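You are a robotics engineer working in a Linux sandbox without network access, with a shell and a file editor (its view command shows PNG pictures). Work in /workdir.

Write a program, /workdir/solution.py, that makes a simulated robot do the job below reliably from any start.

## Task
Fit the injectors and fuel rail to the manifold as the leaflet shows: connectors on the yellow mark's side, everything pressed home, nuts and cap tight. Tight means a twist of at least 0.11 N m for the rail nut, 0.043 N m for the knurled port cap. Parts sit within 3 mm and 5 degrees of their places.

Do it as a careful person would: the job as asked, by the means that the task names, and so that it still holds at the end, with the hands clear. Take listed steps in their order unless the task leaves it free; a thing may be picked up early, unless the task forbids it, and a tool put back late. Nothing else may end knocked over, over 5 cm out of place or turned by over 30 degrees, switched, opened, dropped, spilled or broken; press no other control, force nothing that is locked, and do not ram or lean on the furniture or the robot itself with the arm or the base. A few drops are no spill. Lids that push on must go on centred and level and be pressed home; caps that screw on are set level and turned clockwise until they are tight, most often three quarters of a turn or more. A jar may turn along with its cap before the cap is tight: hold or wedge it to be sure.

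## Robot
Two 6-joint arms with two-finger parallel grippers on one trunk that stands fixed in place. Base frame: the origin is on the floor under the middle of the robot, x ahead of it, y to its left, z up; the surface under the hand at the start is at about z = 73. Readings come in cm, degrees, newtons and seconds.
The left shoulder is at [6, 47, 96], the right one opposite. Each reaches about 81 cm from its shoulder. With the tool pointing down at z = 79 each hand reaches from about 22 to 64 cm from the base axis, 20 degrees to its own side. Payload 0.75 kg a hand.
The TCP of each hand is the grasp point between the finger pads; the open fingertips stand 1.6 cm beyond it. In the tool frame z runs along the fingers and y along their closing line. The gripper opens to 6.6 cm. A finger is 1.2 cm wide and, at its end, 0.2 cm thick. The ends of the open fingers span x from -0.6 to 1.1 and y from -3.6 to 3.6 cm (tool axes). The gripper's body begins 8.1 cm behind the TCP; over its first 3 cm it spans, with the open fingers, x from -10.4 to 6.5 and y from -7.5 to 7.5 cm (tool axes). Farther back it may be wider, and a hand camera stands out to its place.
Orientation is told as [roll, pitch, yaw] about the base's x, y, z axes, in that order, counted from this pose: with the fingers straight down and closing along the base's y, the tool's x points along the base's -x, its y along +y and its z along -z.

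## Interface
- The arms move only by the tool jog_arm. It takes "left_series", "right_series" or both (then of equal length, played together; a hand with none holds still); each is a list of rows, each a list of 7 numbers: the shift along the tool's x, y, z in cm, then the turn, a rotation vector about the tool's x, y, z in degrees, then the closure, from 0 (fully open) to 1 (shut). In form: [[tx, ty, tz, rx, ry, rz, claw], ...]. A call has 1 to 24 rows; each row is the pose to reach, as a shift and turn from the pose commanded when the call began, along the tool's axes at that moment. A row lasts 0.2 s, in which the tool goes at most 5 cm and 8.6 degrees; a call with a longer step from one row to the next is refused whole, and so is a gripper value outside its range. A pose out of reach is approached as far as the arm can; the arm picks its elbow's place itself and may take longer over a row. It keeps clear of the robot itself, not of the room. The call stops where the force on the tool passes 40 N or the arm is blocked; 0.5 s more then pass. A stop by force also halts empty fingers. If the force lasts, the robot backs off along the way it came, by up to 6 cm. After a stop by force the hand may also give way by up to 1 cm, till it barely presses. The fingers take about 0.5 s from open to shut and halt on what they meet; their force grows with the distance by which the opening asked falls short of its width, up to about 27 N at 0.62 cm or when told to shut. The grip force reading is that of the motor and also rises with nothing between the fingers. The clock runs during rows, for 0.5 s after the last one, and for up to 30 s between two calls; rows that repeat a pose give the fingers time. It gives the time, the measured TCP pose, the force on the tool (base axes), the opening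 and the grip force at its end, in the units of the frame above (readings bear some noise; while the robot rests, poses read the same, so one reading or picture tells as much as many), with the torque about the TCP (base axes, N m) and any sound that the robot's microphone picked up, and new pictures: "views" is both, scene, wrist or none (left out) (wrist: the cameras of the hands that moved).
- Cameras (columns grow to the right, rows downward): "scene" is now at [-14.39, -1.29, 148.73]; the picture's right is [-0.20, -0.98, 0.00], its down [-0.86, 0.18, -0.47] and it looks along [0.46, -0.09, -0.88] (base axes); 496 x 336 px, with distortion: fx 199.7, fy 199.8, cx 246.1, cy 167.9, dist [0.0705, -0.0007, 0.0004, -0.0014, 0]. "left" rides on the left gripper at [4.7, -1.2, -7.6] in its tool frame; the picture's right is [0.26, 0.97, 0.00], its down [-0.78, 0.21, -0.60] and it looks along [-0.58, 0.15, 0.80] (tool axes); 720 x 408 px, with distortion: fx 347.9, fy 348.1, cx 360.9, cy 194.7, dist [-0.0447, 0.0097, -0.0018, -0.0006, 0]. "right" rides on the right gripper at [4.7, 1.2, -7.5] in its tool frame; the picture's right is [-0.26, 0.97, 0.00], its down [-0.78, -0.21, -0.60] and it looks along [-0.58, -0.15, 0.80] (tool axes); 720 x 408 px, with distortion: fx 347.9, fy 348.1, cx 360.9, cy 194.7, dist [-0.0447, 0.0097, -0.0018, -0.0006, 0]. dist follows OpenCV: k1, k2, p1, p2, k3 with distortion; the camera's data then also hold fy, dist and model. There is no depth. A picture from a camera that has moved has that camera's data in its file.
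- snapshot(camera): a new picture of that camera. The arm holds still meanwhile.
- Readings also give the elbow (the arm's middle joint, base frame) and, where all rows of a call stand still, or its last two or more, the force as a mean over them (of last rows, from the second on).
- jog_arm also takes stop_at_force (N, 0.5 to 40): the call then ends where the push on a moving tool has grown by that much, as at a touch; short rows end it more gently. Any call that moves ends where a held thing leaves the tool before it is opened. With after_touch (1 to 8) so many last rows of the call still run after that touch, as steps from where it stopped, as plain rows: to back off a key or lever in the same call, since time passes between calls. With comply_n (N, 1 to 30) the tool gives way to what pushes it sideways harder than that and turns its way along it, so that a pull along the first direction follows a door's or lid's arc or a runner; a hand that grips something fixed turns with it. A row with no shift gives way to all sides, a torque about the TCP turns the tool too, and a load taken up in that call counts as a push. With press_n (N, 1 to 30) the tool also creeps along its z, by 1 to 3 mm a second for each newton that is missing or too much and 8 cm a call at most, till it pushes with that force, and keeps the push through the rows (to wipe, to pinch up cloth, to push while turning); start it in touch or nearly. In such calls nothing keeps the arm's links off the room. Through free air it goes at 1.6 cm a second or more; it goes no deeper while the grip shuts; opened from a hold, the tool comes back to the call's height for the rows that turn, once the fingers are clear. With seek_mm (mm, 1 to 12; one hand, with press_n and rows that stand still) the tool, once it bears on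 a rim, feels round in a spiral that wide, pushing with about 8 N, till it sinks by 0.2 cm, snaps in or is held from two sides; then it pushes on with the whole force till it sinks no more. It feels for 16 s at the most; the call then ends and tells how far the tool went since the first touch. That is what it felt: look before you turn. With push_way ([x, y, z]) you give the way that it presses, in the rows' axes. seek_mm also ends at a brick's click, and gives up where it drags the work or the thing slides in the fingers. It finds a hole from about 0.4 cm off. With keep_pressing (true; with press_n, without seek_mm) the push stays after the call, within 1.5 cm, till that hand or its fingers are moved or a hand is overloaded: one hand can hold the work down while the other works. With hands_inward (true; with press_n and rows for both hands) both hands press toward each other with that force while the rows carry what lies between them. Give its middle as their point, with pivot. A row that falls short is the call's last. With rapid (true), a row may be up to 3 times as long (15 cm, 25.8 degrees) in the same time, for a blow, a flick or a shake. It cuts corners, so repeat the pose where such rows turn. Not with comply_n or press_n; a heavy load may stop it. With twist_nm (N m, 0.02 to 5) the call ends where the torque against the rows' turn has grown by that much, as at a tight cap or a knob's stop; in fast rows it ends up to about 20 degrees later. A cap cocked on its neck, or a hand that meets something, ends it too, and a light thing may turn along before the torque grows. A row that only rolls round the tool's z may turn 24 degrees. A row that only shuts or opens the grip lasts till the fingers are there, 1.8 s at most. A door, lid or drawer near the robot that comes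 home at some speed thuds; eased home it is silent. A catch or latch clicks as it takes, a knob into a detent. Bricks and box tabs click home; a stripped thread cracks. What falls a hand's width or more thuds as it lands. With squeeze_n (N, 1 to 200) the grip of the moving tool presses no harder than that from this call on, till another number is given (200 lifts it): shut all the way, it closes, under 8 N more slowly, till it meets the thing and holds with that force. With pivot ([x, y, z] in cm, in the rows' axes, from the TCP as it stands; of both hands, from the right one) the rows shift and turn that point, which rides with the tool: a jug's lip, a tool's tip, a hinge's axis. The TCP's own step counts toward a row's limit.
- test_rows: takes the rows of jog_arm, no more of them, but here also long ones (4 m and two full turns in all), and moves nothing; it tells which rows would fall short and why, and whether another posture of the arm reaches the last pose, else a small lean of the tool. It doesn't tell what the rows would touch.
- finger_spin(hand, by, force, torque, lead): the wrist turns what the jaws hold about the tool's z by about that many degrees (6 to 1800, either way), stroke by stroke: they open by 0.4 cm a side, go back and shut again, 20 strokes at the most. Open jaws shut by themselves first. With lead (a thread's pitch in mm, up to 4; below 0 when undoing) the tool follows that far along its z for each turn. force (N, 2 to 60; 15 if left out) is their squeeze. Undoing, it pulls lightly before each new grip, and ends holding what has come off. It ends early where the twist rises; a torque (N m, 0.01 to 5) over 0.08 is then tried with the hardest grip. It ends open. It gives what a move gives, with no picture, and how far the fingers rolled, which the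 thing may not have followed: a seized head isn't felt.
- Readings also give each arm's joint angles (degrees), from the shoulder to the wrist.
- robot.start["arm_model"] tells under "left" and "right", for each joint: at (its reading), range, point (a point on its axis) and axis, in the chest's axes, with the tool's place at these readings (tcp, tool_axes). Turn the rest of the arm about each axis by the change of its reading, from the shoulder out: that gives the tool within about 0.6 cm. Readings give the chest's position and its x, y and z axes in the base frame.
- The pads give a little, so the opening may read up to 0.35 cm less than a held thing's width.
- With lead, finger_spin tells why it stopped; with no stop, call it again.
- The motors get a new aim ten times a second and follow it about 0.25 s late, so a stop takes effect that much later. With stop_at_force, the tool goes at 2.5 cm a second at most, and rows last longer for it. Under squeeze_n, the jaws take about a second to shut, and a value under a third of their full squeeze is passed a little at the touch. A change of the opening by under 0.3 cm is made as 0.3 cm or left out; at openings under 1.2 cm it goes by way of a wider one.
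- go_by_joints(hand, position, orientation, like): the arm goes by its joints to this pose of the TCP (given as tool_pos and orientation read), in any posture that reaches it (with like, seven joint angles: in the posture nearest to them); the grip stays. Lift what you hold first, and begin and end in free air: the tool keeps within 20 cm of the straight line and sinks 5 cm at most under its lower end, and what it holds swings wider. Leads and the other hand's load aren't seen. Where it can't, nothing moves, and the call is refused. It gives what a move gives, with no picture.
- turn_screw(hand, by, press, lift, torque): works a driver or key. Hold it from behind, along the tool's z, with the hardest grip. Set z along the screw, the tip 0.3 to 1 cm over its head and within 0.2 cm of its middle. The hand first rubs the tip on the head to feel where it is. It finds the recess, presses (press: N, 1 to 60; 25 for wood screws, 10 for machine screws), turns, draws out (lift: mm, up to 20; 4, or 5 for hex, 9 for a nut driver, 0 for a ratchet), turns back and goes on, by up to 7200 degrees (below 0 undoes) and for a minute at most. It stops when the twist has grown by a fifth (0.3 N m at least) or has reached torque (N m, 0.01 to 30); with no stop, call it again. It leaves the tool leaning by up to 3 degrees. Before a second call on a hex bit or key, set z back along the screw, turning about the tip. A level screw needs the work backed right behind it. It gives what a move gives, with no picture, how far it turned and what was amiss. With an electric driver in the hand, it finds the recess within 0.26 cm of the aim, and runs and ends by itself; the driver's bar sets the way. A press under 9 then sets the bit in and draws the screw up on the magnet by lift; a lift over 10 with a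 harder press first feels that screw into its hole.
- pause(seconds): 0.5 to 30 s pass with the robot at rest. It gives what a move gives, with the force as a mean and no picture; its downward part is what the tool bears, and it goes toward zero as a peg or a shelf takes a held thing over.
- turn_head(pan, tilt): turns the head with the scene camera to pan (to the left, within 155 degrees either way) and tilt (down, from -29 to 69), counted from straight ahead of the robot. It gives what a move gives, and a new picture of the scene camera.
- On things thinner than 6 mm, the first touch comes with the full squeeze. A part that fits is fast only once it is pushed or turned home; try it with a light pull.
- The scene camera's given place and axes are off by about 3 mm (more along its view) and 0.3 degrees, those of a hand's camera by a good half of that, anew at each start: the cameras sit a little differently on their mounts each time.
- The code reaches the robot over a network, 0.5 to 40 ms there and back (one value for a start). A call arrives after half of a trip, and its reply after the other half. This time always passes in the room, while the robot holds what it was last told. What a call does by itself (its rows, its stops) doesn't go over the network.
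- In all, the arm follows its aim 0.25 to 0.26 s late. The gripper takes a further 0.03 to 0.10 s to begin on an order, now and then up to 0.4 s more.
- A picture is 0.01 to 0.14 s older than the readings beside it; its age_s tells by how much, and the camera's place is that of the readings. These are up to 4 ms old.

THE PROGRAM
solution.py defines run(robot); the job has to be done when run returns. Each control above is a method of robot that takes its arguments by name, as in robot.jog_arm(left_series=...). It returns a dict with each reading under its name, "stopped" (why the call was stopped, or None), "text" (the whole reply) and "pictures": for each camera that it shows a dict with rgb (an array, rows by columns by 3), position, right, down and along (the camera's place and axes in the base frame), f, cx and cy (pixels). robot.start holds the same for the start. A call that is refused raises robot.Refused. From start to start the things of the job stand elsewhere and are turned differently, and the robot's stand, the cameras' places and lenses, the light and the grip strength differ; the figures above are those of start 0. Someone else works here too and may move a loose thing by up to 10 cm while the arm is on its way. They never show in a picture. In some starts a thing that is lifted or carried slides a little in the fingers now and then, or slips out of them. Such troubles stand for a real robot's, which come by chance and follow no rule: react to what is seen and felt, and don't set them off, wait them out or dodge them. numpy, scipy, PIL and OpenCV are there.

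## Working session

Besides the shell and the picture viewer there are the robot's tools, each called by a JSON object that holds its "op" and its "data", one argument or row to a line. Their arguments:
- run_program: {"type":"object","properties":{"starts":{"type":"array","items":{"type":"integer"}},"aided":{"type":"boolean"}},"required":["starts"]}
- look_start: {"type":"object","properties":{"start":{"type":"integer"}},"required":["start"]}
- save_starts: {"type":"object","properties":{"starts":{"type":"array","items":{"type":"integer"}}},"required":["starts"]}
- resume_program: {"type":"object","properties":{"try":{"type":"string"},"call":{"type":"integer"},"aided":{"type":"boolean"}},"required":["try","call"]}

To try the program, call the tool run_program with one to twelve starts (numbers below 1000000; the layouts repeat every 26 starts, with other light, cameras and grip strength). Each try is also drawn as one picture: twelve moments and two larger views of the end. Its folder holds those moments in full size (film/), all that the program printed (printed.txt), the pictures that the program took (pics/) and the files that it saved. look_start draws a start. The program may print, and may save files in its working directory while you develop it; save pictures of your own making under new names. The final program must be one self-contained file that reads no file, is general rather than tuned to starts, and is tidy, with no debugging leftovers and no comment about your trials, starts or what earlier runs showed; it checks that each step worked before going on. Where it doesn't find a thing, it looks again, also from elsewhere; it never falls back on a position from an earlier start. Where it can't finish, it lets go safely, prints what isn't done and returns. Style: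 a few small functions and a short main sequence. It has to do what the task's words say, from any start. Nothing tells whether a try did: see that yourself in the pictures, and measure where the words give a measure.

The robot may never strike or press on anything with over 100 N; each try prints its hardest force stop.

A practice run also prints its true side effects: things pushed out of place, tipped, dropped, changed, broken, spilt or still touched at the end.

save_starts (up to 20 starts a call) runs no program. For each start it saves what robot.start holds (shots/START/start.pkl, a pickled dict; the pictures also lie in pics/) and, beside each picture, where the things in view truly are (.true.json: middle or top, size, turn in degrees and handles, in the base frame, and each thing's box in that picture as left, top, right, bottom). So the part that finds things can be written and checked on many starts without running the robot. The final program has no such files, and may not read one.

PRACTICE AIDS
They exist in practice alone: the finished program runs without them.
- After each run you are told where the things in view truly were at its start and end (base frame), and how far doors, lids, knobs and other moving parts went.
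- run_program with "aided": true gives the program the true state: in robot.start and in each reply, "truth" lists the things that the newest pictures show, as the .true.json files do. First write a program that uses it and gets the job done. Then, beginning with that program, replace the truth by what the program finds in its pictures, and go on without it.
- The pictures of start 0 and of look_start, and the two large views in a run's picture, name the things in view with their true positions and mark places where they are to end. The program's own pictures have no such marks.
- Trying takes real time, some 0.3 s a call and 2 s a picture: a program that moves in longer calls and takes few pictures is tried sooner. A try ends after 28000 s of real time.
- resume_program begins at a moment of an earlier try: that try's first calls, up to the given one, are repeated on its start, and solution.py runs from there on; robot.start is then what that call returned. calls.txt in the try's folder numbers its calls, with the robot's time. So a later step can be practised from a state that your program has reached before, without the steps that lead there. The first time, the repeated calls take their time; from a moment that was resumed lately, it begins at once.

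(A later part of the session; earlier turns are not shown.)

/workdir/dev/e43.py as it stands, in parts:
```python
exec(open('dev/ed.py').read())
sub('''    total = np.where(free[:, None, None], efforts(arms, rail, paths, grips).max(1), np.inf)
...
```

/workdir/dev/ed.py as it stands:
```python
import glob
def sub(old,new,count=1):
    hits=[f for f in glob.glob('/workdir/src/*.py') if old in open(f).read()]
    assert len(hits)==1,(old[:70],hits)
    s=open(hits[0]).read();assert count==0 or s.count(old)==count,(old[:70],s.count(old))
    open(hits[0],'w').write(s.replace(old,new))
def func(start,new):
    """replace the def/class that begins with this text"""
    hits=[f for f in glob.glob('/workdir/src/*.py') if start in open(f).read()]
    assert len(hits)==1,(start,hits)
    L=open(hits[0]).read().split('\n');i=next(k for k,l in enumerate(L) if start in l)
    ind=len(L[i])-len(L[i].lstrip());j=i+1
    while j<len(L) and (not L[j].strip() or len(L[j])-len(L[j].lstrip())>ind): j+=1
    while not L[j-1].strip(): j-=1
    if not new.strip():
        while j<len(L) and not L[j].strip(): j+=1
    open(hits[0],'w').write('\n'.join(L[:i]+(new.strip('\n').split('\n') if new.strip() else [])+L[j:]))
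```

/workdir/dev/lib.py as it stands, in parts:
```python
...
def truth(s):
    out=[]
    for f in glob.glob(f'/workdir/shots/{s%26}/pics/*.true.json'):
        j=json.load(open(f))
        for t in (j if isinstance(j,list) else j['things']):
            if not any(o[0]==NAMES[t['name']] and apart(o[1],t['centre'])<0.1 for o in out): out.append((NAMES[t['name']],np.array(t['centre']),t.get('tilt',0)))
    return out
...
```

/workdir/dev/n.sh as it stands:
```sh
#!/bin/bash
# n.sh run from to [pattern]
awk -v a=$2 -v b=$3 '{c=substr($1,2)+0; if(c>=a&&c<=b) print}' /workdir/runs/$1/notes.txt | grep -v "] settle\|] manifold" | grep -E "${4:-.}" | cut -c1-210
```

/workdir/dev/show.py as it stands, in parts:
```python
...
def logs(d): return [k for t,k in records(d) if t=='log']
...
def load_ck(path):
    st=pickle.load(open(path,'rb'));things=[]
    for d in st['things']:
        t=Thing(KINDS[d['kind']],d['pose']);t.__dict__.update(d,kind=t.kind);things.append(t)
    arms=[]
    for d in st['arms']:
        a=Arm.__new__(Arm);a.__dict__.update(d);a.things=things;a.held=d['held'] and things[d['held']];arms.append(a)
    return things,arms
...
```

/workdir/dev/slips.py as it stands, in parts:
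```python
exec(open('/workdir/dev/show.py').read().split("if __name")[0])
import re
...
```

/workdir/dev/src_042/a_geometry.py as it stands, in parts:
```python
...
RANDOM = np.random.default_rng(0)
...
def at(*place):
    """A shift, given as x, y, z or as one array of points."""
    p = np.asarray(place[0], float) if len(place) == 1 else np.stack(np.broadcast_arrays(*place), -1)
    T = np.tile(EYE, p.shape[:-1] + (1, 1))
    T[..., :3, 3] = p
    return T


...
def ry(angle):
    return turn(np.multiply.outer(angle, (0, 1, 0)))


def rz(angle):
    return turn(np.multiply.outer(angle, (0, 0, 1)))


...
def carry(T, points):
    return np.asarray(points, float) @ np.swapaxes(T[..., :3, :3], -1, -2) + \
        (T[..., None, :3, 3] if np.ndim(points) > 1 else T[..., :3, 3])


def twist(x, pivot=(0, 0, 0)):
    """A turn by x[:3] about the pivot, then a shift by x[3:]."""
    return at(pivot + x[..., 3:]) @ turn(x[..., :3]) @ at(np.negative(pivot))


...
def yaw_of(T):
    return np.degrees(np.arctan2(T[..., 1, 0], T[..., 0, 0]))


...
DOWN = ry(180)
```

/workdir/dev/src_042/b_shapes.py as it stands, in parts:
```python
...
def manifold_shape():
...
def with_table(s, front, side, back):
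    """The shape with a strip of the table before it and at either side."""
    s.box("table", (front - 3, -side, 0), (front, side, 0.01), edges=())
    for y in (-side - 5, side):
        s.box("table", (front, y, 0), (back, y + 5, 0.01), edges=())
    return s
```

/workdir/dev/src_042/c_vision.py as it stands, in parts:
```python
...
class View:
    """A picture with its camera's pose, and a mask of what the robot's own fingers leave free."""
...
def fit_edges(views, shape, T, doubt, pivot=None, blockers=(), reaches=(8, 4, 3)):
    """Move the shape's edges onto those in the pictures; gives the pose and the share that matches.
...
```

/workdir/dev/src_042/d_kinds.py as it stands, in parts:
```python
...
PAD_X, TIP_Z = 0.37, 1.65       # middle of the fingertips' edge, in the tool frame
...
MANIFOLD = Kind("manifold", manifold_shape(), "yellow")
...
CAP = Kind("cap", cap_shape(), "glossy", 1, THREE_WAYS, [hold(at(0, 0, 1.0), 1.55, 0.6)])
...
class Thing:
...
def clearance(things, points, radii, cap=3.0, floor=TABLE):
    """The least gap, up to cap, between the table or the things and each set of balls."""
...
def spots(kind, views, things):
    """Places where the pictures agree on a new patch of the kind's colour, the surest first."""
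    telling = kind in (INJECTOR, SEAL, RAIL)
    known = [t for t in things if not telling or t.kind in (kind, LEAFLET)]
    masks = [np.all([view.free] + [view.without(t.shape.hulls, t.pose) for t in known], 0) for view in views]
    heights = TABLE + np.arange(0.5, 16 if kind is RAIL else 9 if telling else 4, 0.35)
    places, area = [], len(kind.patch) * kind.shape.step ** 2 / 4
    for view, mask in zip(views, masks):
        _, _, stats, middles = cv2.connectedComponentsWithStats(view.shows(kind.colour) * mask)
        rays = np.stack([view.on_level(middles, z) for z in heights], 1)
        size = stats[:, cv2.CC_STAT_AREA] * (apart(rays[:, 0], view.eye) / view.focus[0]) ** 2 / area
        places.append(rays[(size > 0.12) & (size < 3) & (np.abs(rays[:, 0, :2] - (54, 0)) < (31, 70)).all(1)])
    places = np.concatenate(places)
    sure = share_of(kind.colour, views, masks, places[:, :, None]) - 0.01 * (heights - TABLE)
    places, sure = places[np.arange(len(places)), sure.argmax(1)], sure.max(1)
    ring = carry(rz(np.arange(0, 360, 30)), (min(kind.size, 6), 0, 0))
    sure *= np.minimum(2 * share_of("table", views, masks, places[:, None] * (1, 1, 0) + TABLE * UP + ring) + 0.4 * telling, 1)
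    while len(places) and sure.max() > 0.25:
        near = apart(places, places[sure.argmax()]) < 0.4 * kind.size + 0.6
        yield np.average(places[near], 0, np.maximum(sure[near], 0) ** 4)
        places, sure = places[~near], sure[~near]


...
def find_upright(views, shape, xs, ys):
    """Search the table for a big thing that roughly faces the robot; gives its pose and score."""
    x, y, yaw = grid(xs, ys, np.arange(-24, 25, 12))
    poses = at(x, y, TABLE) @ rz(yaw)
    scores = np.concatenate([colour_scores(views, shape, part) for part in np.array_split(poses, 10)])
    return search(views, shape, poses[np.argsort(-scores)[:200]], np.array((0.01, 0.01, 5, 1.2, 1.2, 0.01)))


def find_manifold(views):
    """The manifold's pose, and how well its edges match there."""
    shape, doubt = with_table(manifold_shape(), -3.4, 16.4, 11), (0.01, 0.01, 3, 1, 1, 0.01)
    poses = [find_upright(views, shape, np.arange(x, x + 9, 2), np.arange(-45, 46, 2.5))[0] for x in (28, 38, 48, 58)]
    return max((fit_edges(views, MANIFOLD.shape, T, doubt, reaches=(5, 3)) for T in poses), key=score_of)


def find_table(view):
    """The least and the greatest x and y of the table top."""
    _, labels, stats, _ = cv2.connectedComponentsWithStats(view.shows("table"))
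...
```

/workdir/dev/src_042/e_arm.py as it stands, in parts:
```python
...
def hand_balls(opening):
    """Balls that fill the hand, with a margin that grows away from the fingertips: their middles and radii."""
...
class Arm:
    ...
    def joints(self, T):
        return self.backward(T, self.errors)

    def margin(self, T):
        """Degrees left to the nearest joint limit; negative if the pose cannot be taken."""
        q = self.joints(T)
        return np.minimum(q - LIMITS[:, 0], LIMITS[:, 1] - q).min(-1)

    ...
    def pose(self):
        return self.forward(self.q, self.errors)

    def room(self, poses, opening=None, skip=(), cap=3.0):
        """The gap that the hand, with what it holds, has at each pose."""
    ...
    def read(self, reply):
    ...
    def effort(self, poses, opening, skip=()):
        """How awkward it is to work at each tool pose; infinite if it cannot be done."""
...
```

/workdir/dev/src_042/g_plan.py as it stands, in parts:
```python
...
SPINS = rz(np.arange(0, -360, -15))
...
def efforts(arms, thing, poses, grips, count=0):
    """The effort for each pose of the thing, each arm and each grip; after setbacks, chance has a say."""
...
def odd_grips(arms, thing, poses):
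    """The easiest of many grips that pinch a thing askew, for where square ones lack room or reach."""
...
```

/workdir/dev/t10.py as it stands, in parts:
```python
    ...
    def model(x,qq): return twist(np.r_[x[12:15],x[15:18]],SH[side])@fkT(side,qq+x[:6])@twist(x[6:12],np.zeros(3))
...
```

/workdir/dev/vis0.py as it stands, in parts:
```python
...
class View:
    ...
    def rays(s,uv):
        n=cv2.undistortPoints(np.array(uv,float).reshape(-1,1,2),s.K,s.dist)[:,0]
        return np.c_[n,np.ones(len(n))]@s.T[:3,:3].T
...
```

```bash
cd /workdir && cat > dev/t110.py <<'E'
import os
os.environ['OMP_NUM_THREADS']='1';os.environ['OPENBLAS_NUM_THREADS']='1'
exec(open('/workdir/dev/lib.py').read())
cv2.setNumThreads(1)
fs=sorted(glob.glob('runs/*/pics/004_scene.png'))[int(sys.argv[1])::2]
for f in fs:
    j=json.load(open(f[:-3]+'json'));j['rgb']=cv2.imread(f)[...,::-1].copy();v=View(j)
    out=[];t=time.time()
    for s in range(3):
        T,m=find_manifold([v]);out.append(f"{T[0,3]:.1f} {T[1,3]:.1f} y{yaw_of(T):.1f} m{m:.2f}"+('!!!' if abs(yaw_of(T))>1.5 else ''))
    print(f.split('/')[1],' | '.join(out),round(time.time()-t),flush=True)
E
(python3 dev/t110.py 0 > /tmp/a0 &  python3 dev/t110.py 1 > /tmp/a1; wait); sort /tmp/a0 /tmp/a1
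```

```text
036_start27 46.7 0.5 y-0.1 m0.67 | 46.7 0.5 y-0.3 m0.67 | 46.7 0.5 y-0.4 m0.67 1
036_start28 47.6 -5.2 y-0.7 m0.65 | 47.6 -5.2 y-0.7 m0.65 | 47.6 -5.2 y-0.8 m0.65 1
036_start29 41.9 -14.5 y0.3 m0.70 | 42.4 -14.2 y-3.1 m0.60!!! | 41.9 -14.5 y0.4 m0.70 1
036_start32 41.8 -9.2 y-1.4 m0.66 | 41.8 -9.2 y-1.6 m0.65!!! | 41.9 -9.2 y-0.9 m0.66 1
036_start33 41.9 -10.0 y0.1 m0.69 | 41.9 -10.0 y0.1 m0.69 | 41.9 -10.0 y0.1 m0.69 1
036_start38 42.1 -25.0 y1.3 m0.68 | 42.0 -24.9 y1.0 m0.67 | 42.1 -25.0 y1.1 m0.67 1
036_start41 56.6 0.3 y-0.3 m0.68 | 56.6 0.3 y-0.0 m0.68 | 56.7 0.3 y-0.0 m0.68 1
036_start42 41.8 -5.5 y-0.2 m0.70 | 41.7 -5.5 y-0.2 m0.71 | 41.7 -5.5 y-0.1 m0.70 1
036_start45 47.3 -9.7 y-0.0 m0.70 | 47.3 -9.7 y0.3 m0.70 | 47.3 -9.7 y0.0 m0.70 1
036_start47 46.9 -10.1 y-0.3 m0.68 | 46.9 -10.1 y-0.3 m0.68 | 46.9 -10.1 y-0.3 m0.68 1
036_start49 46.4 -0.3 y0.1 m0.71 | 46.4 -0.3 y0.3 m0.71 | 46.4 -0.3 y0.4 m0.71 1
036_start52 47.0 -4.8 y-0.3 m0.69 | 46.9 -4.7 y-0.4 m0.69 | 47.0 -4.8 y0.1 m0.69 1
038_start28 47.6 -5.2 y-0.7 m0.65 | 47.6 -5.2 y-0.6 m0.65 | 47.6 -5.2 y-0.7 m0.65 1
038_start30 41.9 -4.6 y-0.0 m0.67 | 41.9 -4.6 y-0.2 m0.68 | 41.9 -4.6 y0.1 m0.67 1
038_start32 41.9 -9.4 y-0.3 m0.64 | 41.7 -9.2 y-1.6 m0.65!!! | 41.7 -9.2 y-1.7 m0.65!!! 1
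038_start33 41.9 -10.0 y-0.0 m0.69 | 41.9 -10.0 y-0.0 m0.69 | 42.0 -10.0 y-0.0 m0.69 1
038_start38 42.0 -24.9 y0.9 m0.67 | 42.0 -25.0 y1.2 m0.67 | 42.1 -25.0 y1.5 m0.67 1
038_start39 41.4 -24.9 y0.1 m0.68 | 41.3 -24.9 y-0.1 m0.68 | 41.4 -24.9 y0.6 m0.69 1
038_start41 56.7 0.3 y-0.4 m0.68 | 56.6 0.3 y-0.4 m0.68 | 56.6 0.3 y-0.4 m0.68 1
038_start42 41.8 -5.5 y0.1 m0.71 | 41.7 -5.5 y-0.0 m0.71 | 41.7 -5.5 y0.1 m0.72 1
038_start47 46.9 -10.1 y-0.3 m0.68 | 46.9 -10.1 y-0.3 m0.68 | 47.7 -9.8 y-4.9 m0.57!!! 1
038_start48 41.5 -5.1 y0.2 m0.71 | 41.6 -5.1 y0.3 m0.71 | 41.6 -5.1 y0.1 m0.71 1
038_start50 43.1 -24.8 y-2.1 m0.63!!! | 42.3 -25.4 y3.5 m0.62!!! | 41.1 -26.2 y11.6 m0.56!!! 1
038_start51 51.0 -9.6 y-0.5 m0.67 | 51.0 -9.6 y-0.4 m0.68 | 51.0 -9.7 y0.2 m0.68 1
039_start53 46.7 -0.1 y0.0 m0.71 | 46.7 -0.1 y0.0 m0.71 | 46.7 -0.1 y0.1 m0.71 1
039_start55 41.2 -15.4 y-0.1 m0.68 | 41.2 -15.5 y0.2 m0.67 | 41.2 -15.4 y0.0 m0.68 1
039_start56 42.0 -4.5 y-0.6 m0.70 | 42.0 -4.5 y-0.6 m0.70 | 42.0 -4.5 y-0.6 m0.70 1
039_start57 56.9 -0.4 y-0.1 m0.70 | 56.9 -0.4 y-0.2 m0.70 | 56.9 -0.4 y-0.2 m0.70 1
039_start59 42.0 -9.7 y-0.5 m0.68 | 42.0 -9.7 y-0.6 m0.68 | 42.0 -9.7 y-0.5 m0.68 1
039_start61 56.5 -10.8 y0.8 m0.68 | 56.5 -10.8 y0.7 m0.67 | 56.5 -10.8 y1.2 m0.68 1
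039_start65 42.3 -25.4 y-0.3 m0.66 | 42.3 -25.4 y-0.1 m0.65 | 42.3 -25.4 y-0.2 m0.65 1
039_start66 42.5 5.2 y0.8 m0.66 | 42.6 5.2 y0.8 m0.66 | 42.5 5.2 y0.8 m0.67 1
039_start68 42.1 -4.5 y-0.2 m0.70 | 42.1 -4.5 y-0.4 m0.70 | 42.1 -4.5 y-0.2 m0.70 1
039_start69 37.1 -0.4 y0.3 m0.68 | 37.1 -0.4 y0.2 m0.68 | 37.1 -0.5 y0.3 m0.68 1
039_start71 46.8 -10.3 y0.2 m0.69 | 46.8 -10.4 y0.7 m0.69 | 46.8 -10.3 y0.3 m0.69 1
039_start75 46.5 0.7 y-0.3 m0.66 | 46.4 0.6 y0.3 m0.66 | 46.7 0.8 y-1.2 m0.64 1
041_start54 46.7 -4.5 y0.1 m0.70 | 46.7 -4.5 y0.1 m0.70 | 46.7 -4.6 y0.9 m0.69 1
041_start58 41.5 -9.7 y-0.4 m0.68 | 41.5 -9.7 y-0.7 m0.68 | 41.5 -9.7 y-0.6 m0.68 1
041_start59 42.0 -9.7 y-0.3 m0.68 | 42.0 -9.7 y-0.4 m0.68 | 42.0 -9.7 y-0.4 m0.68 1
041_start60 41.2 -24.2 y-0.1 m0.68 | 41.2 -24.2 y-0.2 m0.68 | 41.2 -24.3 y-0.0 m0.68 1
041_start62 47.3 -3.8 y-0.6 m0.70 | 47.3 -3.8 y-0.9 m0.70 | 47.3 -3.8 y-1.0 m0.69 1
041_start63 41.8 -14.4 y-0.0 m0.67 | 41.9 -14.4 y-0.2 m0.68 | 41.9 -14.4 y-0.2 m0.67 1
041_start64 42.1 -25.1 y0.4 m0.66 | 42.1 -25.0 y0.3 m0.65 | 42.1 -25.1 y0.4 m0.66 1
041_start65 42.3 -25.4 y0.2 m0.66 | 42.3 -25.4 y0.1 m0.66 | 42.3 -25.4 y0.2 m0.65 1
041_start67 57.5 0.6 y0.1 m0.71 | 57.5 0.6 y-0.1 m0.71 | 57.5 0.6 y-0.1 m0.71 1
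041_start69 37.1 -0.5 y0.8 m0.68 | 37.1 -0.5 y0.7 m0.68 | 37.1 -0.5 y0.8 m0.68 1
041_start72 42.2 -14.9 y0.5 m0.69 | 42.2 -14.8 y0.1 m0.69 | 42.2 -14.9 y0.1 m0.69 1
041_start78 47.4 -5.0 y-0.0 m0.71 | 47.4 -5.0 y-0.0 m0.71 | 47.4 -5.0 y0.0 m0.71 1
042_start100 41.8 -4.9 y0.0 m0.66 | 41.8 -4.9 y0.0 m0.66 | 41.8 -5.0 y0.1 m0.66 1
042_start102 41.7 -25.0 y1.8 m0.65!!! | 39.4 -24.4 y-2.4 m0.58!!! | 42.3 -24.7 y-2.6 m0.62!!! 1
042_start103 52.0 -10.2 y0.7 m0.66 | 52.0 -10.1 y-0.0 m0.66 | 52.0 -10.1 y-0.2 m0.66 1
042_start79 46.8 -0.2 y-0.0 m0.70 | 46.8 -0.2 y-0.2 m0.70 | 46.8 -0.2 y-0.0 m0.70 1
042_start80 46.1 -5.1 y0.4 m0.64 | 46.1 -5.1 y0.0 m0.64 | 46.1 -5.1 y0.0 m0.64 1
042_start81 42.1 -15.3 y0.2 m0.70 | 42.1 -15.3 y0.3 m0.70 | 42.1 -15.3 y0.3 m0.69 1
042_start82 42.2 -5.0 y-0.1 m0.69 | 42.2 -5.0 y0.1 m0.70 | 42.1 -5.0 y-0.1 m0.69 1
042_start83 57.6 -0.3 y0.1 m0.73 | 57.6 -0.3 y0.0 m0.73 | 57.6 -0.3 y0.1 m0.73 1
042_start85 42.1 -9.8 y-0.2 m0.69 | 42.1 -9.8 y-0.1 m0.69 | 42.1 -9.8 y-0.2 m0.69 1
042_start91 42.5 -25.3 y-0.0 m0.70 | 42.4 -25.3 y0.0 m0.70 | 42.5 -25.3 y0.0 m0.70 1
042_start99 47.8 -9.6 y-0.1 m0.68 | 48.0 -9.4 y-2.3 m0.64!!! | 47.8 -9.5 y-0.5 m0.68 1
```

View /workdir/runs/042_start102/pics/004_scene.png

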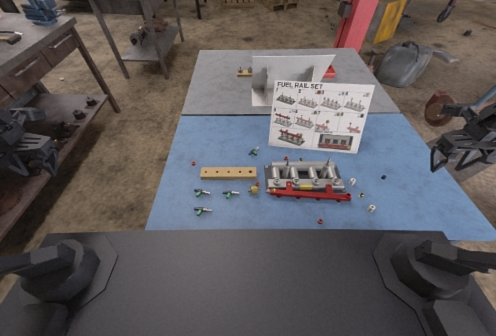

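```bash
cd /workdir && cat > /tmp/e.py <<'E'
exec(open('dev/ed.py').read())
func("def find_manifold", '''def find_manifold(views):
    """The manifold's pose, and how well its edges match there."""
    shape, doubt = with_table(manifold_shape(), -3.4, 16.4, 11), (0.01, 0.01, 3, 1, 1, 0.01)
    poses = [find_upright(views, shape, np.arange(x, x + 9, 2), np.arange(-45, 46, 2.5))[0] for x in (28, 38, 48, 58)]
    for _ in range(4):
        T, match = max((fit_edges(views, MANIFOLD.shape, T, doubt, reaches=(5, 3)) for T in poses), key=score_of)
        poses = [T, *twist(RANDOM.normal(size=(25, 6)) * doubt, carry(T, shape.middle)) @ T]
    return T, match
''')
sub("(np.abs(rays[:, 0, :2] - (54, 0)) < (31, 70))", "(np.abs(rays[:, 0, :2] - (52, 0)) < (33, 70))")
E
python3 /tmp/e.py; (python3 dev/t110.py 0 > /tmp/a0 &  python3 dev/t110.py 1 > /tmp/a1; wait); sort /tmp/a0 /tmp/a1 | grep -E '!!!|y-?1\.'; sort /tmp/a0 /tmp/a1 | head -3
```

```text
036_start28 47.6 -5.2 y-1.0 m0.65 | 47.5 -5.2 y-0.9 m0.65 | 47.5 -5.2 y-1.0 m0.66 6
036_start32 41.8 -9.2 y-1.5 m0.66 | 41.9 -9.2 y-0.8 m0.66 | 41.8 -9.2 y-1.2 m0.66 6
036_start38 42.1 -25.0 y1.3 m0.68 | 42.1 -25.0 y1.4 m0.68 | 42.1 -24.9 y1.1 m0.68 7
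038_start28 47.5 -5.2 y-0.9 m0.65 | 47.5 -5.2 y-1.0 m0.65 | 47.5 -5.2 y-0.9 m0.66 6
038_start32 41.7 -9.2 y-1.5 m0.65!!! | 41.8 -9.2 y-1.5 m0.65!!! | 41.7 -9.2 y-1.4 m0.65 6
038_start38 42.0 -25.0 y1.2 m0.68 | 42.1 -25.0 y1.2 m0.68 | 42.0 -24.9 y0.9 m0.68 6
036_start27 46.7 0.5 y-0.2 m0.67 | 46.7 0.5 y-0.5 m0.67 | 46.6 0.6 y-0.2 m0.67 6
036_start28 47.6 -5.2 y-1.0 m0.65 | 47.5 -5.2 y-0.9 m0.65 | 47.5 -5.2 y-1.0 m0.66 6
036_start29 41.9 -14.5 y0.4 m0.70 | 41.9 -14.5 y0.2 m0.70 | 41.9 -14.5 y0.2 m0.70 6
```

```bash
cd /workdir && ls runs | grep -E "start(18|44|70|96)$"; ls shots/18 shots/18/pics; cat dev/t26.py; cat dev/firstck.py; python3 - <<'E'
exec(open('/workdir/dev/lib.py').read())
for t in truth(18): print(t)
E
```

```text
009_start18
030_start18
031_start18
032_start18
037_start18
shots/18:
pics
start.pkl

shots/18/pics:
000_left.json
000_left.png
000_left.true.json
000_right.json
000_right.png
000_right.true.json
000_scene.json
000_scene.png
000_scene.true.json
exec(open('/workdir/dev/lib.py').read())
import os
def setup(d):
    o,views,things=loadrun(d);fn=f'runs/{d}/found.pkl';K={k.name:k for k in LOOSE}
    things+=[Thing(K[n],T) for n,T in pickle.load(open(fn,'rb'))]
    return things,fakearms(o,things)
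def load_ck(path):
    st=pickle.load(open(path,'rb'))
    KINDS={k.name:k for k in LOOSE+(MANIFOLD,LEAFLET,base_plate().kind)}
    things=[]
    for d in st['things']:
        t=Thing(KINDS[d['kind']],d['pose']);t.__dict__.update(d,kind=t.kind);things.append(t)
    arms=[]
    for d in st['arms']:
        a=Arm.__new__(Arm);a.__dict__.update(d);a.things=things;a.held=d['held'] and things[d['held']];arms.append(a)
    return things,arms
def tight(m,t):
    T=m.source@m.grip;r=m.arm.room(T[None],m.width+SLACK,[t])[0];g=m.arm.margin(T)
    if r<-0.05 or g<6: out.append(f'<room {r:.2f} margin {g:.0f} lean {180-tilt_of(T):.0f}>')
if __name__=='__main__':
  only=[a for a in sys.argv[1:] if a.isalpha()]
  for d in [a for a in sys.argv[1:] if not a.isalpha()]:
    things,arms=load_ck(d) if d.endswith('pkl') else setup(d);M=things[1].pose;print('==',d,M[:2,3]);B=Bench.__new__(Bench);B.things,B.arms,B.table=things,arms,np.maximum(M[:2,3]+np.array([(-21,-59),(45,59)]),(23,-99))
    out=[];note=lambda *a:out.append(f'{a[2][0]}{a[3][0]} {a[5]:.1f}+{a[6]:.1f} p{a[8]:.0f}{"T" if a[10] else "u"}{a[12] if a[12][-2:]!="s0" else ""}' if a[0]=='plan' else '' if a[0]=='find' else f'S{a[1][0]}{a[2]:.1f} p{a[3]:.0f} n{a[4]}')
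    for step in STEPS[4:]:
        for t in things:
            if t.kind is step.kind and is_cramped(arms,t,Thing(RAIL,M@RAIL_SEAT[0])):
                try: m=plan(B,t,M@step.seats[0],by_table=True);tight(m,t);t.pose=m.target
                except Trouble: out.append('FAIL')
                print('early',t.kind.name,out);out.clear()
    for step in STEPS:
        k=step.kind;t0=time.time()
        for g in sorted(M@step.seats,key=lambda T:abs(T[1,3])):
            mine=[t for t in things if t.kind is k and not t.fitted]
            if not mine: out.append('MISSING');continue
            t=min(mine,key=lambda t:apart(t.middle,g[:3,3]))
            if not only or k.name in only:
              for n in range(4):
                try: m=plan(B,t,g,stroke=60*(k in(NUT,CAP)));Q,done=m.target,m.is_last;tight(m,t)
                except Trouble as e: out.append(f'FAIL{t.middle.round()}{t.pose[:3,2].round(1)}');break
                t.pose=Q
                if done: break
              if k is INJECTOR: out.append(f'y{yaw_of(t.pose):.0f}')
            t.pose=g;t.fitted=True
            if k in (NUT,CAP,INJECTOR) and (not only or k.name in only):
                try: plan_stroke(type('B',(),dict(arms=arms,busy=None)),t,-120)
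                except Trouble: out.append('NOSTROKE')
            out.append('|')
        if not only or k.name in only: print(f'{k.name:9}',' '.join(out),round(time.time()-t0,1))
        out.clear()
import glob,re
best={}
for d in sorted(glob.glob('/workdir/runs/0[3-9]*_start*')):
    c=sorted(glob.glob(d+'/ck_*.pkl'),key=lambda f:int(re.findall(r'ck_(\d+)',f)[0]))
    if c and int(re.findall(r'ck_(\d+)',c[0])[0])<200: best[int(d.split('start')[1])%26]=c[0]
print(' '.join(best[k][9:] for k in sorted(best)))
('seal', array([38.9, 15.6, 73.5]), 0)
('seal', array([46.1, 23.9, 73.5]), 0)
('seal', array([44.6, 30.4, 73.5]), 0)
('seal', array([40.8,  3.6, 73.5]), 0)
('spacer', array([38.4,  8.7, 74.2]), 0)
('spacer', array([ 42.5, -20.5,  74.2]), 0)
('rail', array([ 34.3, -12.4,  75.3]), 0)
('injector', array([33.9, 33.4, 73.9]), 90)
('injector', array([31.2, 12.1, 73.9]), 90)
('injector', array([31.3, 22.9, 73.9]), 90)
('injector', array([55.9, 18. , 74.1]), 99)
('nut', array([ 53.5, -26.5,  73.5]), 0)
('regulator', array([46. , 36.5, 75.1]), 90)
('cap', array([60.2, -4.3, 73.8]), 0)
('board', array([53. , 32.5, 74.2]), 0)
```

{"op": "look_start", "data": {
  "start": 18
}}

```text
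clock: 0.0
left_tool_pos: [30.99, 17.05, 110.04]
left_orientation: [0.7, 0.7, -0.2]
left_contact_force: [-1.3, 0.0, 0.4]
left_wrist_torque: [-0.02, -0.01, -0.01]
left_grip_width: 6.61
left_grip_force: 0.0
left_joint angles: [50.1, 7.4, 0.0, 73.0, 0.1, 100.6, 49.9]
left_elbow: [12.3, 39.52, 125.01]
right_tool_pos: [33.62, -10.44, 104.57]
right_orientation: [-0.8, 0.6, 0.2]
right_contact_force: [0.0, -2.1, 0.0]
right_wrist_torque: [0.08, -0.03, 0.0]
right_grip_width: 6.61
right_grip_force: 0.0
right_joint angles: [52.9, 21.0, 0.0, 63.9, 0.0, 96.2, 52.6]
right_elbow: [15.79, -34.01, 121.88]
chest position: [-0.0, -0.02, 96.02]
chest axes: [[1.0, -0.0004, 0.0], [0.0004, 1.0, 0.0], [0.0, 0.0, 1.0]]
head pan, tilt: [1.1, 49.2]
pictures: runs/043_start18/pics/000_scene.png, runs/043_start18/pics/000_right.png, runs/043_start18/pics/000_left.png
```

View /workdir/runs/043_start18/pics/000_scene.png

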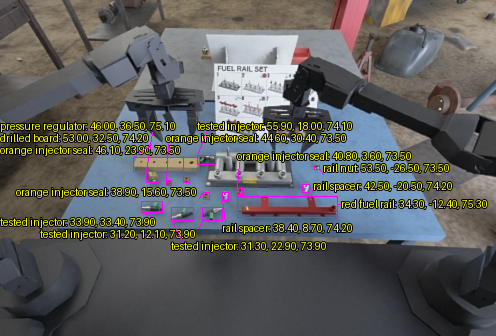

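```bash
cd /workdir && ls runs/037_start18 runs/032_start18; dev/n.sh 037_start18 0 400 | head -40; python3 dev/t26.py $(python3 dev/firstck.py | tr ' ' '\n' | grep start18)
```

```text
runs/032_start18:
calls.txt
ck_1002.pkl
ck_1074.pkl
ck_140.pkl
ck_146.pkl
ck_152.pkl
ck_158.pkl
ck_164.pkl
ck_170.pkl
ck_176.pkl
ck_182.pkl
ck_238.pkl
ck_290.pkl
ck_346.pkl
ck_410.pkl
ck_518.pkl
ck_586.pkl
ck_645.pkl
ck_719.pkl
ck_786.pkl
ck_855.pkl
ck_928.pkl
film.png
fits0.jpg
notes.txt
out.pkl
printed.txt
solution.py

runs/037_start18:
pics
== runs/032_start18/ck_140.pkl [47.6  -0.09]
early cap ['FAIL']
seal      ld 0.0+1.5 p22Tw1.85s0.0 | ld 0.0+1.8 p30Tw1.85s0.0 | ld 0.0+1.5 p22Tw1.85s0.0 | ld 0.0+3.7 p38Tw1.85s0.0 | 0.1
injector  lr 0.3+4.7 p75Tw1.65s0.0 ld 0.3+1.3 p53Tw1.25s0.0 y-75 Sl0.2 p15 n8 | ld 1.9+1.5 p53Tw1.25s0.0 <room -0.08 margin 18 lean 41> y-120 Sr0.3 p15 n8 | ld 0.8+1.2 p53Tw1.25s0.0 y-60 Sl0.1 p0 n8 | ld 0.4+1.9 p53Tw1.25s0.0 y-120 Sr0.1 p0 n8 | 2.7
spacer    ld 0.0+0.1 p22Tw1.80s0.0 | rd 0.0+0.1 p22Tw1.80s0.0 | 0.1
rail      rd 0.0+0.2 p22Tw2.20s0.0 | 0.2
nut       rr 0.3+4.3 p22uw1.50s0.0 ld 0.2+1.0 p30Tw1.50s0.0 Sl0.3 p15 n8 | rd 0.3+0.8 p22Tw1.50s0.0 Sr0.3 p22 n8 | 0.3
regulator ld 0.0+1.1 p53Tw4.15s0.0 | 0.0
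cap       FAIL[61. -4. 74.][0. 0. 1.] Sl0.1 p0 n8 | 0.6awk: fatal: cannot open file `/workdir/runs/037_start18/notes.txt' for reading: No such file or directory
```

```bash
cd /workdir && cat > dev/t111.py <<'E'
exec(open('/workdir/dev/show.py').read().split("if __name__")[0])
things,arms=load_ck('runs/032_start18/ck_140.pkl')
for t in things: print(t.kind.name,t.pose[:3,3],yaw_of(t.pose).round())
cap=[t for t in things if t.kind is CAP][0];arm=arms[1];others=[t for t in things if t is not cap]
def exact(opening):
    pts=[]
    for s in np.arange(0,6.5,0.4):
        for x in np.linspace(-0.12-0.363*s,0.87+0.2*s,5):
            for y in (0.1*s,0.1+0.3*s,0.2+0.47*s):
                for side in (1,-1): pts.append((x,side*(opening/2+y),1.7-s,0))
    p,r=hand_balls(opening);k=p[:,2]<-4.5
    return np.r_[np.array(pts)[:,:3],p[k]],np.r_[np.zeros(len(pts)),r[k]]
def best(point,opening,skewmax=90,model=exact):
    P,R=model(opening)
    def f(x):
        T=at(point)@rz(x[:,0])@ry(-x[:,1])@DOWN@rz(x[:,2])@at(-PAD_X,0,-TIP_Z)
        m=arm.margin(T);r=clearance(others,carry(T,P),R,floor=-99)
        skew=np.degrees(np.arcsin(np.abs(T[:,2,1])))
        return r+np.minimum(m,0)-np.maximum(skew-skewmax,0),r,m,skew,T
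    x=RANDOM.uniform((0,10,-180),(110,70,180),(3000,3))
    for sc in (8,5,3,2,1,0.5):
        v=f(x)[0];b=x[np.argsort(-v)[:20]];x=np.r_[b,np.repeat(b,15,0)+RANDOM.normal(size=(300,3))*sc]
    v,r,m,s,T=f(x);k=v.argmax();return f"az/lean/roll {x[k].round()} room {r[k]:.2f} margin {m[k]:.1f} skew {s[k]:.0f} q {arm.joints(T[k]).round()} balls {arm.room(T[k:k+1],opening,[cap])[0]:.2f}"
c=cap.pose[:3,3]
print('top shut',best(c+(0,0,1.45),0.05))
print('far side shut',best(c+(0,1.4,0.6),0.05))
print('near side shut',best(c+(-0.5,-1.3,0.6),0.05))
for sk in (0,10,20,30,40):
    print('pinch',sk,best(c+(0,0,0.9),2.1,sk+1))
for d in ((1,0),(2,0),(3,0),(4,0),(0,-2),(0,-4),(2,2),(3,3)):
    print(d,best(c+(*d,0.9),2.2,1));print('   ',best(c+(*d,0.9),2.2,15))
E
python3 dev/t111.py
```

```text
base [0. 0. 0.] 0.0
manifold [47.6  -0.09 73.01] -0.0
leaflet [70.16 -6.51 72.99] 0.0
rail [ 33.18 -13.37  72.97] 1.0
board [54.18 32.01 73.16] 180.0
regulator [44.91 35.2  75.12] 119.0
injector [30.53 25.89 73.87] -163.0
injector [34.77  9.48 73.93] 27.0
injector [34.04 36.91 73.84] 178.0
injector [57.57 14.41 74.65] -7.0
seal [41.96  3.49 72.96] -145.0
seal [39.96 15.56 72.99] 90.0
seal [47.2  23.85 73.02] -150.0
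seal [45.69 30.4  73.  ] 129.0
spacer [39.53  8.65 73.07] -37.0
spacer [ 43.52 -20.6   73.06] 65.0
nut [ 60.24 -36.68  72.95] 157.0
nut [ 54.41 -26.64  72.95] -99.0
cap [61.36 -4.38 72.92] 127.0
top shut az/lean/roll [57. 37. 25.] room -0.26 margin 0.1 skew 14 q [ 35.  68.  41.  19.  41. -11.] balls -0.70
far side shut az/lean/roll [51. 40. 15.] room -1.36 margin -0.0 skew 9 q [ 37.  68.  44.  17.  33. -14.] balls -1.89
near side shut az/lean/roll [61. 34. 36.] room -0.74 margin 0.1 skew 19 q [33. 68. 42. 20. 44. -5.] balls -1.27
pinch 0 az/lean/roll [39. 34.  1.] room -1.56 margin 0.0 skew 1 q [39. 68. 41. -2. 40.  0.] balls -1.89
pinch 10 az/lean/roll [50. 35. 19.] room -1.01 margin 0.1 skew 11 q [36. 68. 42. 11. 40. -4.] balls -1.46
pinch 20 az/lean/roll [58. 38. 31.] room -0.66 margin 0.1 skew 19 q [34. 68. 43. 22. 39. -8.] balls -1.19
pinch 30 az/lean/roll [58. 38. 32.] room -0.64 margin 0.0 skew 19 q [34. 68. 43. 23. 39. -8.] balls -1.16
pinch 40 az/lean/roll [58. 38. 33.] room -0.65 margin 0.1 skew 19 q [34. 68. 43. 23. 39. -8.] balls -1.16
(1, 0) az/lean/roll [40. 37.  1.] room -1.18 margin 0.0 skew 1 q [38. 68. 42.  1. 35. -4.] balls -1.61
    az/lean/roll [42. 37. 10.] room -0.86 margin 0.0 skew 6 q [37. 68. 42.  3. 35.  1.] balls -1.34
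(2, 0) az/lean/roll [ 44.  39. 181.] room -1.48 margin 0.0 skew 1 q [ 36.  68.  45.   9.  31. 165.] balls -1.56
    az/lean/roll [37. 41. 22.] room -1.13 margin 0.3 skew 14 q [38. 68. 45. -2. 29. 22.] balls -1.13
(3, 0) az/lean/roll [  47.   46. -180.] room -1.68 margin -0.0 skew 0 q [ 34.  68.  48.  26.  24. 144.] balls -1.68
    az/lean/roll [ 49.  48. 163.] room -1.65 margin 0.0 skew 12 q [ 34.  68.  49.  34.  23. 117.] balls -1.65
(4, 0) az/lean/roll [ 43.  56. 180.] room -2.85 margin -0.0 skew 0 q [34. 68. 55. 78. 11. 94.] balls -3.16
    az/lean/roll [ 38.  50. 160.] room -2.07 margin -0.1 skew 15 q [ 36.  68.  51.   7.  14. 149.] balls -2.07
(0, -2) az/lean/roll [31. 29.  2.] room -1.22 margin 0.0 skew 1 q [38. 68. 39. -7. 47. 11.] balls -1.59
    az/lean/roll [51. 31. 30.] room -0.37 margin 0.1 skew 15 q [35. 68. 40.  9. 46.  7.] balls -0.88
(0, -4) az/lean/roll [22. 26.  2.] room -0.82 margin 0.1 skew 1 q [ 38.  68.  38. -12.  52.  23.] balls -1.28
    az/lean/roll [49. 26. 35.] room 0.02 margin 0.2 skew 15 q [34. 68. 39.  6. 51. 15.] balls -0.50
(2, 2) az/lean/roll [38. 48.  1.] room -2.75 margin -0.0 skew 1 q [39. 68. 48. -2. 18.  0.] balls -2.75
    az/lean/roll [40. 50. 20.] room -2.08 margin 0.4 skew 15 q [38. 68. 50.  8. 16.  8.] balls -2.08
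(3, 3) az/lean/roll [43. 59. -0.] room -3.12 margin -2.1 skew 0 q [ 38.  70.  50.  75.   8. -80.] balls -3.12
    az/lean/roll [38. 56. 14.] room -2.87 margin -2.1 skew 12 q [39. 70. 48. -4.  8. 16.] balls -2.87
```

```bash
cd /workdir && python3 - <<'E'
import pickle
s=pickle.load(open('shots/18/start.pkl','rb'))
m=s['arm_model']['right']
for k,v in m.items():
    if isinstance(v,list) and isinstance(v[0],dict):
        for j in v: print(j)
    else: print(k,v)
E
cat > dev/t112.py <<'E'
exec(open('/workdir/dev/show.py').read().split("if __name__")[0])
import os
for d in sorted(glob.glob('runs/04[12]_*')):
    L=logs(os.path.basename(d))
    q=np.array([l[3][s+'_joint angles'] for l in L for s in('left','right') if s+'_joint angles' in l[3]])
    print(d,q.min(0),q.max(0))
E
python3 dev/t112.py
```

```text
at [52.9, 20.99, 0.0, 63.91, 0.03, 96.16, 52.62]
range [[-175.0, 175.0], [-104.0, 70.0], [0.0, 0.0], [2.0, 178.0], [-175.0, 175.0], [-105.0, 126.0], [-175.0, 175.0]]
point [[6.0, -47.0, -4.8], [6.0, -47.0, 0.0], [6.0, -47.0, 0.0], [15.84, -33.99, 25.88], [27.85, -18.1, 27.65], [33.86, -10.16, 28.54], [33.74, -10.31, 18.07]]
axis [[0.0, 0.0, 1.0], [-0.7976, 0.6032, 0.0], [0.0, 0.0, 0.0], [-0.7976, 0.6032, 0.0], [0.6008, 0.7944, 0.0888], [-0.7976, 0.6032, 0.0004], [-0.0116, -0.0146, -0.9998]]
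slides [False, False, False, False, False, False, False]
tcp [33.64, -10.45, 8.57]
tool_axes [[-0.9999, -0.0042, 0.0109], [-0.0043, 0.9999, -0.0145], [-0.0108, -0.0146, -0.9998]]
runs/041_start54 [ -25.1  -27.7    0.    24.4  -92.8   18.3 -163.8] [ 72.7  68.5   0.  137.5  99.  112.4 160.5]
runs/041_start58 [ -23.6  -28.8    0.    28.  -126.1   18.7 -163.6] [ 73.8  68.2   0.  153.8 123.5 110.3 163.9]
runs/041_start59 [ -23.5  -28.6    0.    24.2 -111.3   18.1 -169.9] [ 74.7  65.6   0.  147.2 118.9 114.4 163.9]
runs/041_start60 [ -26.5  -28.6    0.    31.7  -74.4   18.5 -163.4] [ 69.1  64.5   0.  150.1 115.2 112.9 162. ]
runs/041_start62 [ -24.1  -34.2    0.    24.6  -90.1   18.6 -163.9] [ 76.7  64.8   0.  137.8 124.2 114.4 159.5]
runs/041_start63 [ -26.9  -28.6    0.    31.1  -89.3   12.4 -162.7] [ 74.   66.6   0.  145.3 112.4 113.8 162.7]
runs/041_start64 [ -39.4  -28.3    0.    39.3 -104.9   19.5 -161.9] [ 73.6  63.6   0.  148.9  90.6 110.6 163.6]
runs/041_start65 [ -28.   -29.7    0.    33.5  -99.6   20.1 -162.2] [ 75.4  66.9   0.  148.6 122.7 113.  162.5]
runs/041_start67 [ -24.4  -29.6    0.    22.   -94.1   16.1 -163.8] [ 69.3  65.7   0.  129.4 134.5  99.  165.7]
runs/041_start69 [ -25.5  -32.     0.    37.6  -98.3   18.6 -161.6] [ 77.   60.5   0.  148.3 104.6 114.3 160.9]
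runs/041_start72 [ -26.5  -31.6    0.    34.8  -79.7   18.4 -163. ] [ 74.1  65.5   0.  149.2  97.6 113.8 159. ]
runs/041_start78 [ -24.2  -33.8    0.    20.2 -116.9   18.7 -163.8] [ 70.4  67.7   0.  142.3 117.6 113.5 160.8]
runs/042_start100 [ -23.8  -26.9    0.    18.9  -88.7   18.6 -163.8] [ 69.2  68.5   0.  141.5  92.7 110.1 163. ]
runs/042_start102 [ -29.6  -37.4    0.    31.   -85.4   18.5 -163.7] [ 75.   62.9   0.  149.6  90.5 113.3 160.7]
runs/042_start103 [ -22.8  -28.5    0.    25.5 -121.3   21.7 -163.2] [ 68.1  62.4   0.  132.8  91.6 107.4 165.5]
runs/042_start79 [ -24.3  -28.3    0.    23.9 -108.9   18.8 -163.8] [ 71.5  69.5   0.  146.8 113.2 103.5 162.3]
runs/042_start80 [ -26.4  -27.3    0.    28.3  -98.4   19.  -163.8] [ 68.5  68.3   0.  140.3 111.4 101.  155.2]
runs/042_start81 [ -23.3  -28.5    0.    36.1 -100.1   19.7 -162.5] [ 72.1  63.6   0.  151.4 101.  114.6 156. ]
runs/042_start82 [ -22.7  -28.7    0.    31.5  -99.5   19.3 -162.5] [ 72.3  64.7   0.  144.1  93.  108.9 167.5]
runs/042_start83 [ -25.8  -30.     0.    22.1 -108.2   16.9 -158.4] [ 68.4  66.    0.  131.3  88.8 108.9 163.5]
runs/042_start85 [ -30.6  -27.7    0.    31.8  -86.6   15.3 -171.1] [ 71.7  63.9   0.  146.6  99.5 112.6 163.5]
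runs/042_start91 [ -27.4  -29.7    0.    35.2  -82.1   20.1 -162.5] [ 71.1  65.    0.  148.5  85.9 113.1 162.6]
runs/042_start99 [ -24.9  -35.1    0.    30.1 -114.2   18.3 -163.4] [ 69.9  65.3   0.  138.8 125.3 110.4 160.4]
```

```bash
cd /workdir && cat > dev/t113.py <<'E'
exec(open('/workdir/dev/t111.py').read().split("c=cap.pose")[0])
c=cap.pose[:3,3]
def bestc(point,model,lim=0):
    P,R=model(0.05)
    def f(x):
        T=at(point)@rz(x[:,0])@ry(-x[:,1])@DOWN@rz(x[:,2]);
        T=T@at(-PAD_X+0.45*np.sign(T[:,2,0]),0,-TIP_Z)
        m=arm.margin(T)+lim;r=clearance(others,carry(T,P),R,floor=-99)
        return r+np.minimum(m,0),r,m,T
    x=RANDOM.uniform((0,10,-180),(110,70,180),(3000,3))
    for sc in (8,5,3,2,1,0.5):
        v=f(x)[0];b=x[np.argsort(-v)[:20]];x=np.r_[b,np.repeat(b,15,0)+RANDOM.normal(size=(300,3))*sc]
    v,r,m,T=f(x);k=v.argmax();return f"az/lean/roll {x[k].round()} room {r[k]:.2f} q {arm.joints(T[k]).round()} balls {arm.room(T[k:k+1],0.05,[cap])[0]:.2f} effort {arm.effort(T[k:k+1],0.05,[cap])}"
print(arm.errors)
for d in ((0,0),(0,0.4),(0.2,0.3),(0,-3),(0,-6)):
    print(d,bestc(c+(*d,1.45),exact)); print('   ',bestc(c+(*d,1.45),hand_balls))
note=lambda *a:0
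for dx in (-1,0,1,2,3):
    row=[]
    for dy in (-2,-4,-6,-8,-10,-12,-14):
        t=Thing(CAP,at(dx,dy,0)@cap.pose);things.remove(cap);things.append(t)
        a=efforts(arms,t,t.pose@SPINS,CAP.grips).min();b=efforts(arms,t,t.pose@SPINS,odd_grips(arms,t,t.pose@SPINS)).min() if a>2 else a
        row.append(f'{a:5.1f}/{b:4.1f}');things.remove(t);things.append(cap)
    print(dx,*row)
E
python3 dev/t113.py | tail -17
```

```text
cap [61.36 -4.38 72.92] 127.0
[-1.12  0.88 -0.8   2.92 -2.39 -1.01  0.34 -0.07 -0.2  -0.27 -0.09  0.25 -0.04 -0.09 -0.   -0.03 -0.03 -0.03]
(0, 0) az/lean/roll [  61.   38. -146.] room -0.13 q [ 34.  68.  42.  24.  42. 170.] balls -0.50 effort [inf]
    az/lean/roll [58. 38. 29.] room -0.29 q [ 34.  68.  41.  22.  40. -10.] balls -0.30 effort [inf]
(0, 0.4) az/lean/roll [52. 37. 10.] room -0.27 q [ 36.  68.  41.  13.  40. -16.] balls -0.62 effort [inf]
    az/lean/roll [56. 39. 22.] room -0.47 q [ 35.  68.  42.  20.  39. -14.] balls -0.47 effort [14.97]
(0.2, 0.3) az/lean/roll [49. 37.  8.] room -0.25 q [ 36.  68.  41.  11.  39. -13.] balls -0.58 effort [inf]
    az/lean/roll [53. 38. 19.] room -0.43 q [ 35.  68.  41.  17.  39. -11.] balls -0.43 effort [15.28]
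(0, -3) az/lean/roll [60. 32. 39.] room 0.74 q [32. 68. 39. 18. 49. -1.] balls 0.21 effort [3.29]
    az/lean/roll [68. 37. 49.] room 0.32 q [30. 68. 41. 29. 48. -6.] balls 0.32 effort [3.04]
(0, -6) az/lean/roll [75. 37. 64.] room 1.38 q [26. 68. 41. 33. 54. -3.] balls 0.72 effort [2.96]
    az/lean/roll [74. 34. 61.] room 0.75 q [27. 68. 40. 29. 55. -1.] balls 0.75 effort [2.99]
-1   inf/ inf   inf/ inf   inf/14.7   inf/ 2.3   9.7/ 2.0   1.6/ 1.6   0.1/ 0.1
0   inf/ inf   inf/13.5   inf/ 5.4  15.0/ 2.2   0.8/ 0.8   0.1/ 0.1   0.1/ 0.1
1   inf/15.1   inf/ 6.1   inf/ 3.3  11.7/ 1.5   0.4/ 0.4   0.2/ 0.2   0.1/ 0.1
2   inf/ inf   inf/ 4.8  13.7/ 2.4   1.3/ 1.3   0.3/ 0.3   0.2/ 0.2   0.2/ 0.2
3   inf/ inf   inf/ 3.4  10.1/ 2.1   1.6/ 1.6   0.4/ 0.4   0.3/ 0.3   0.2/ 0.2
```

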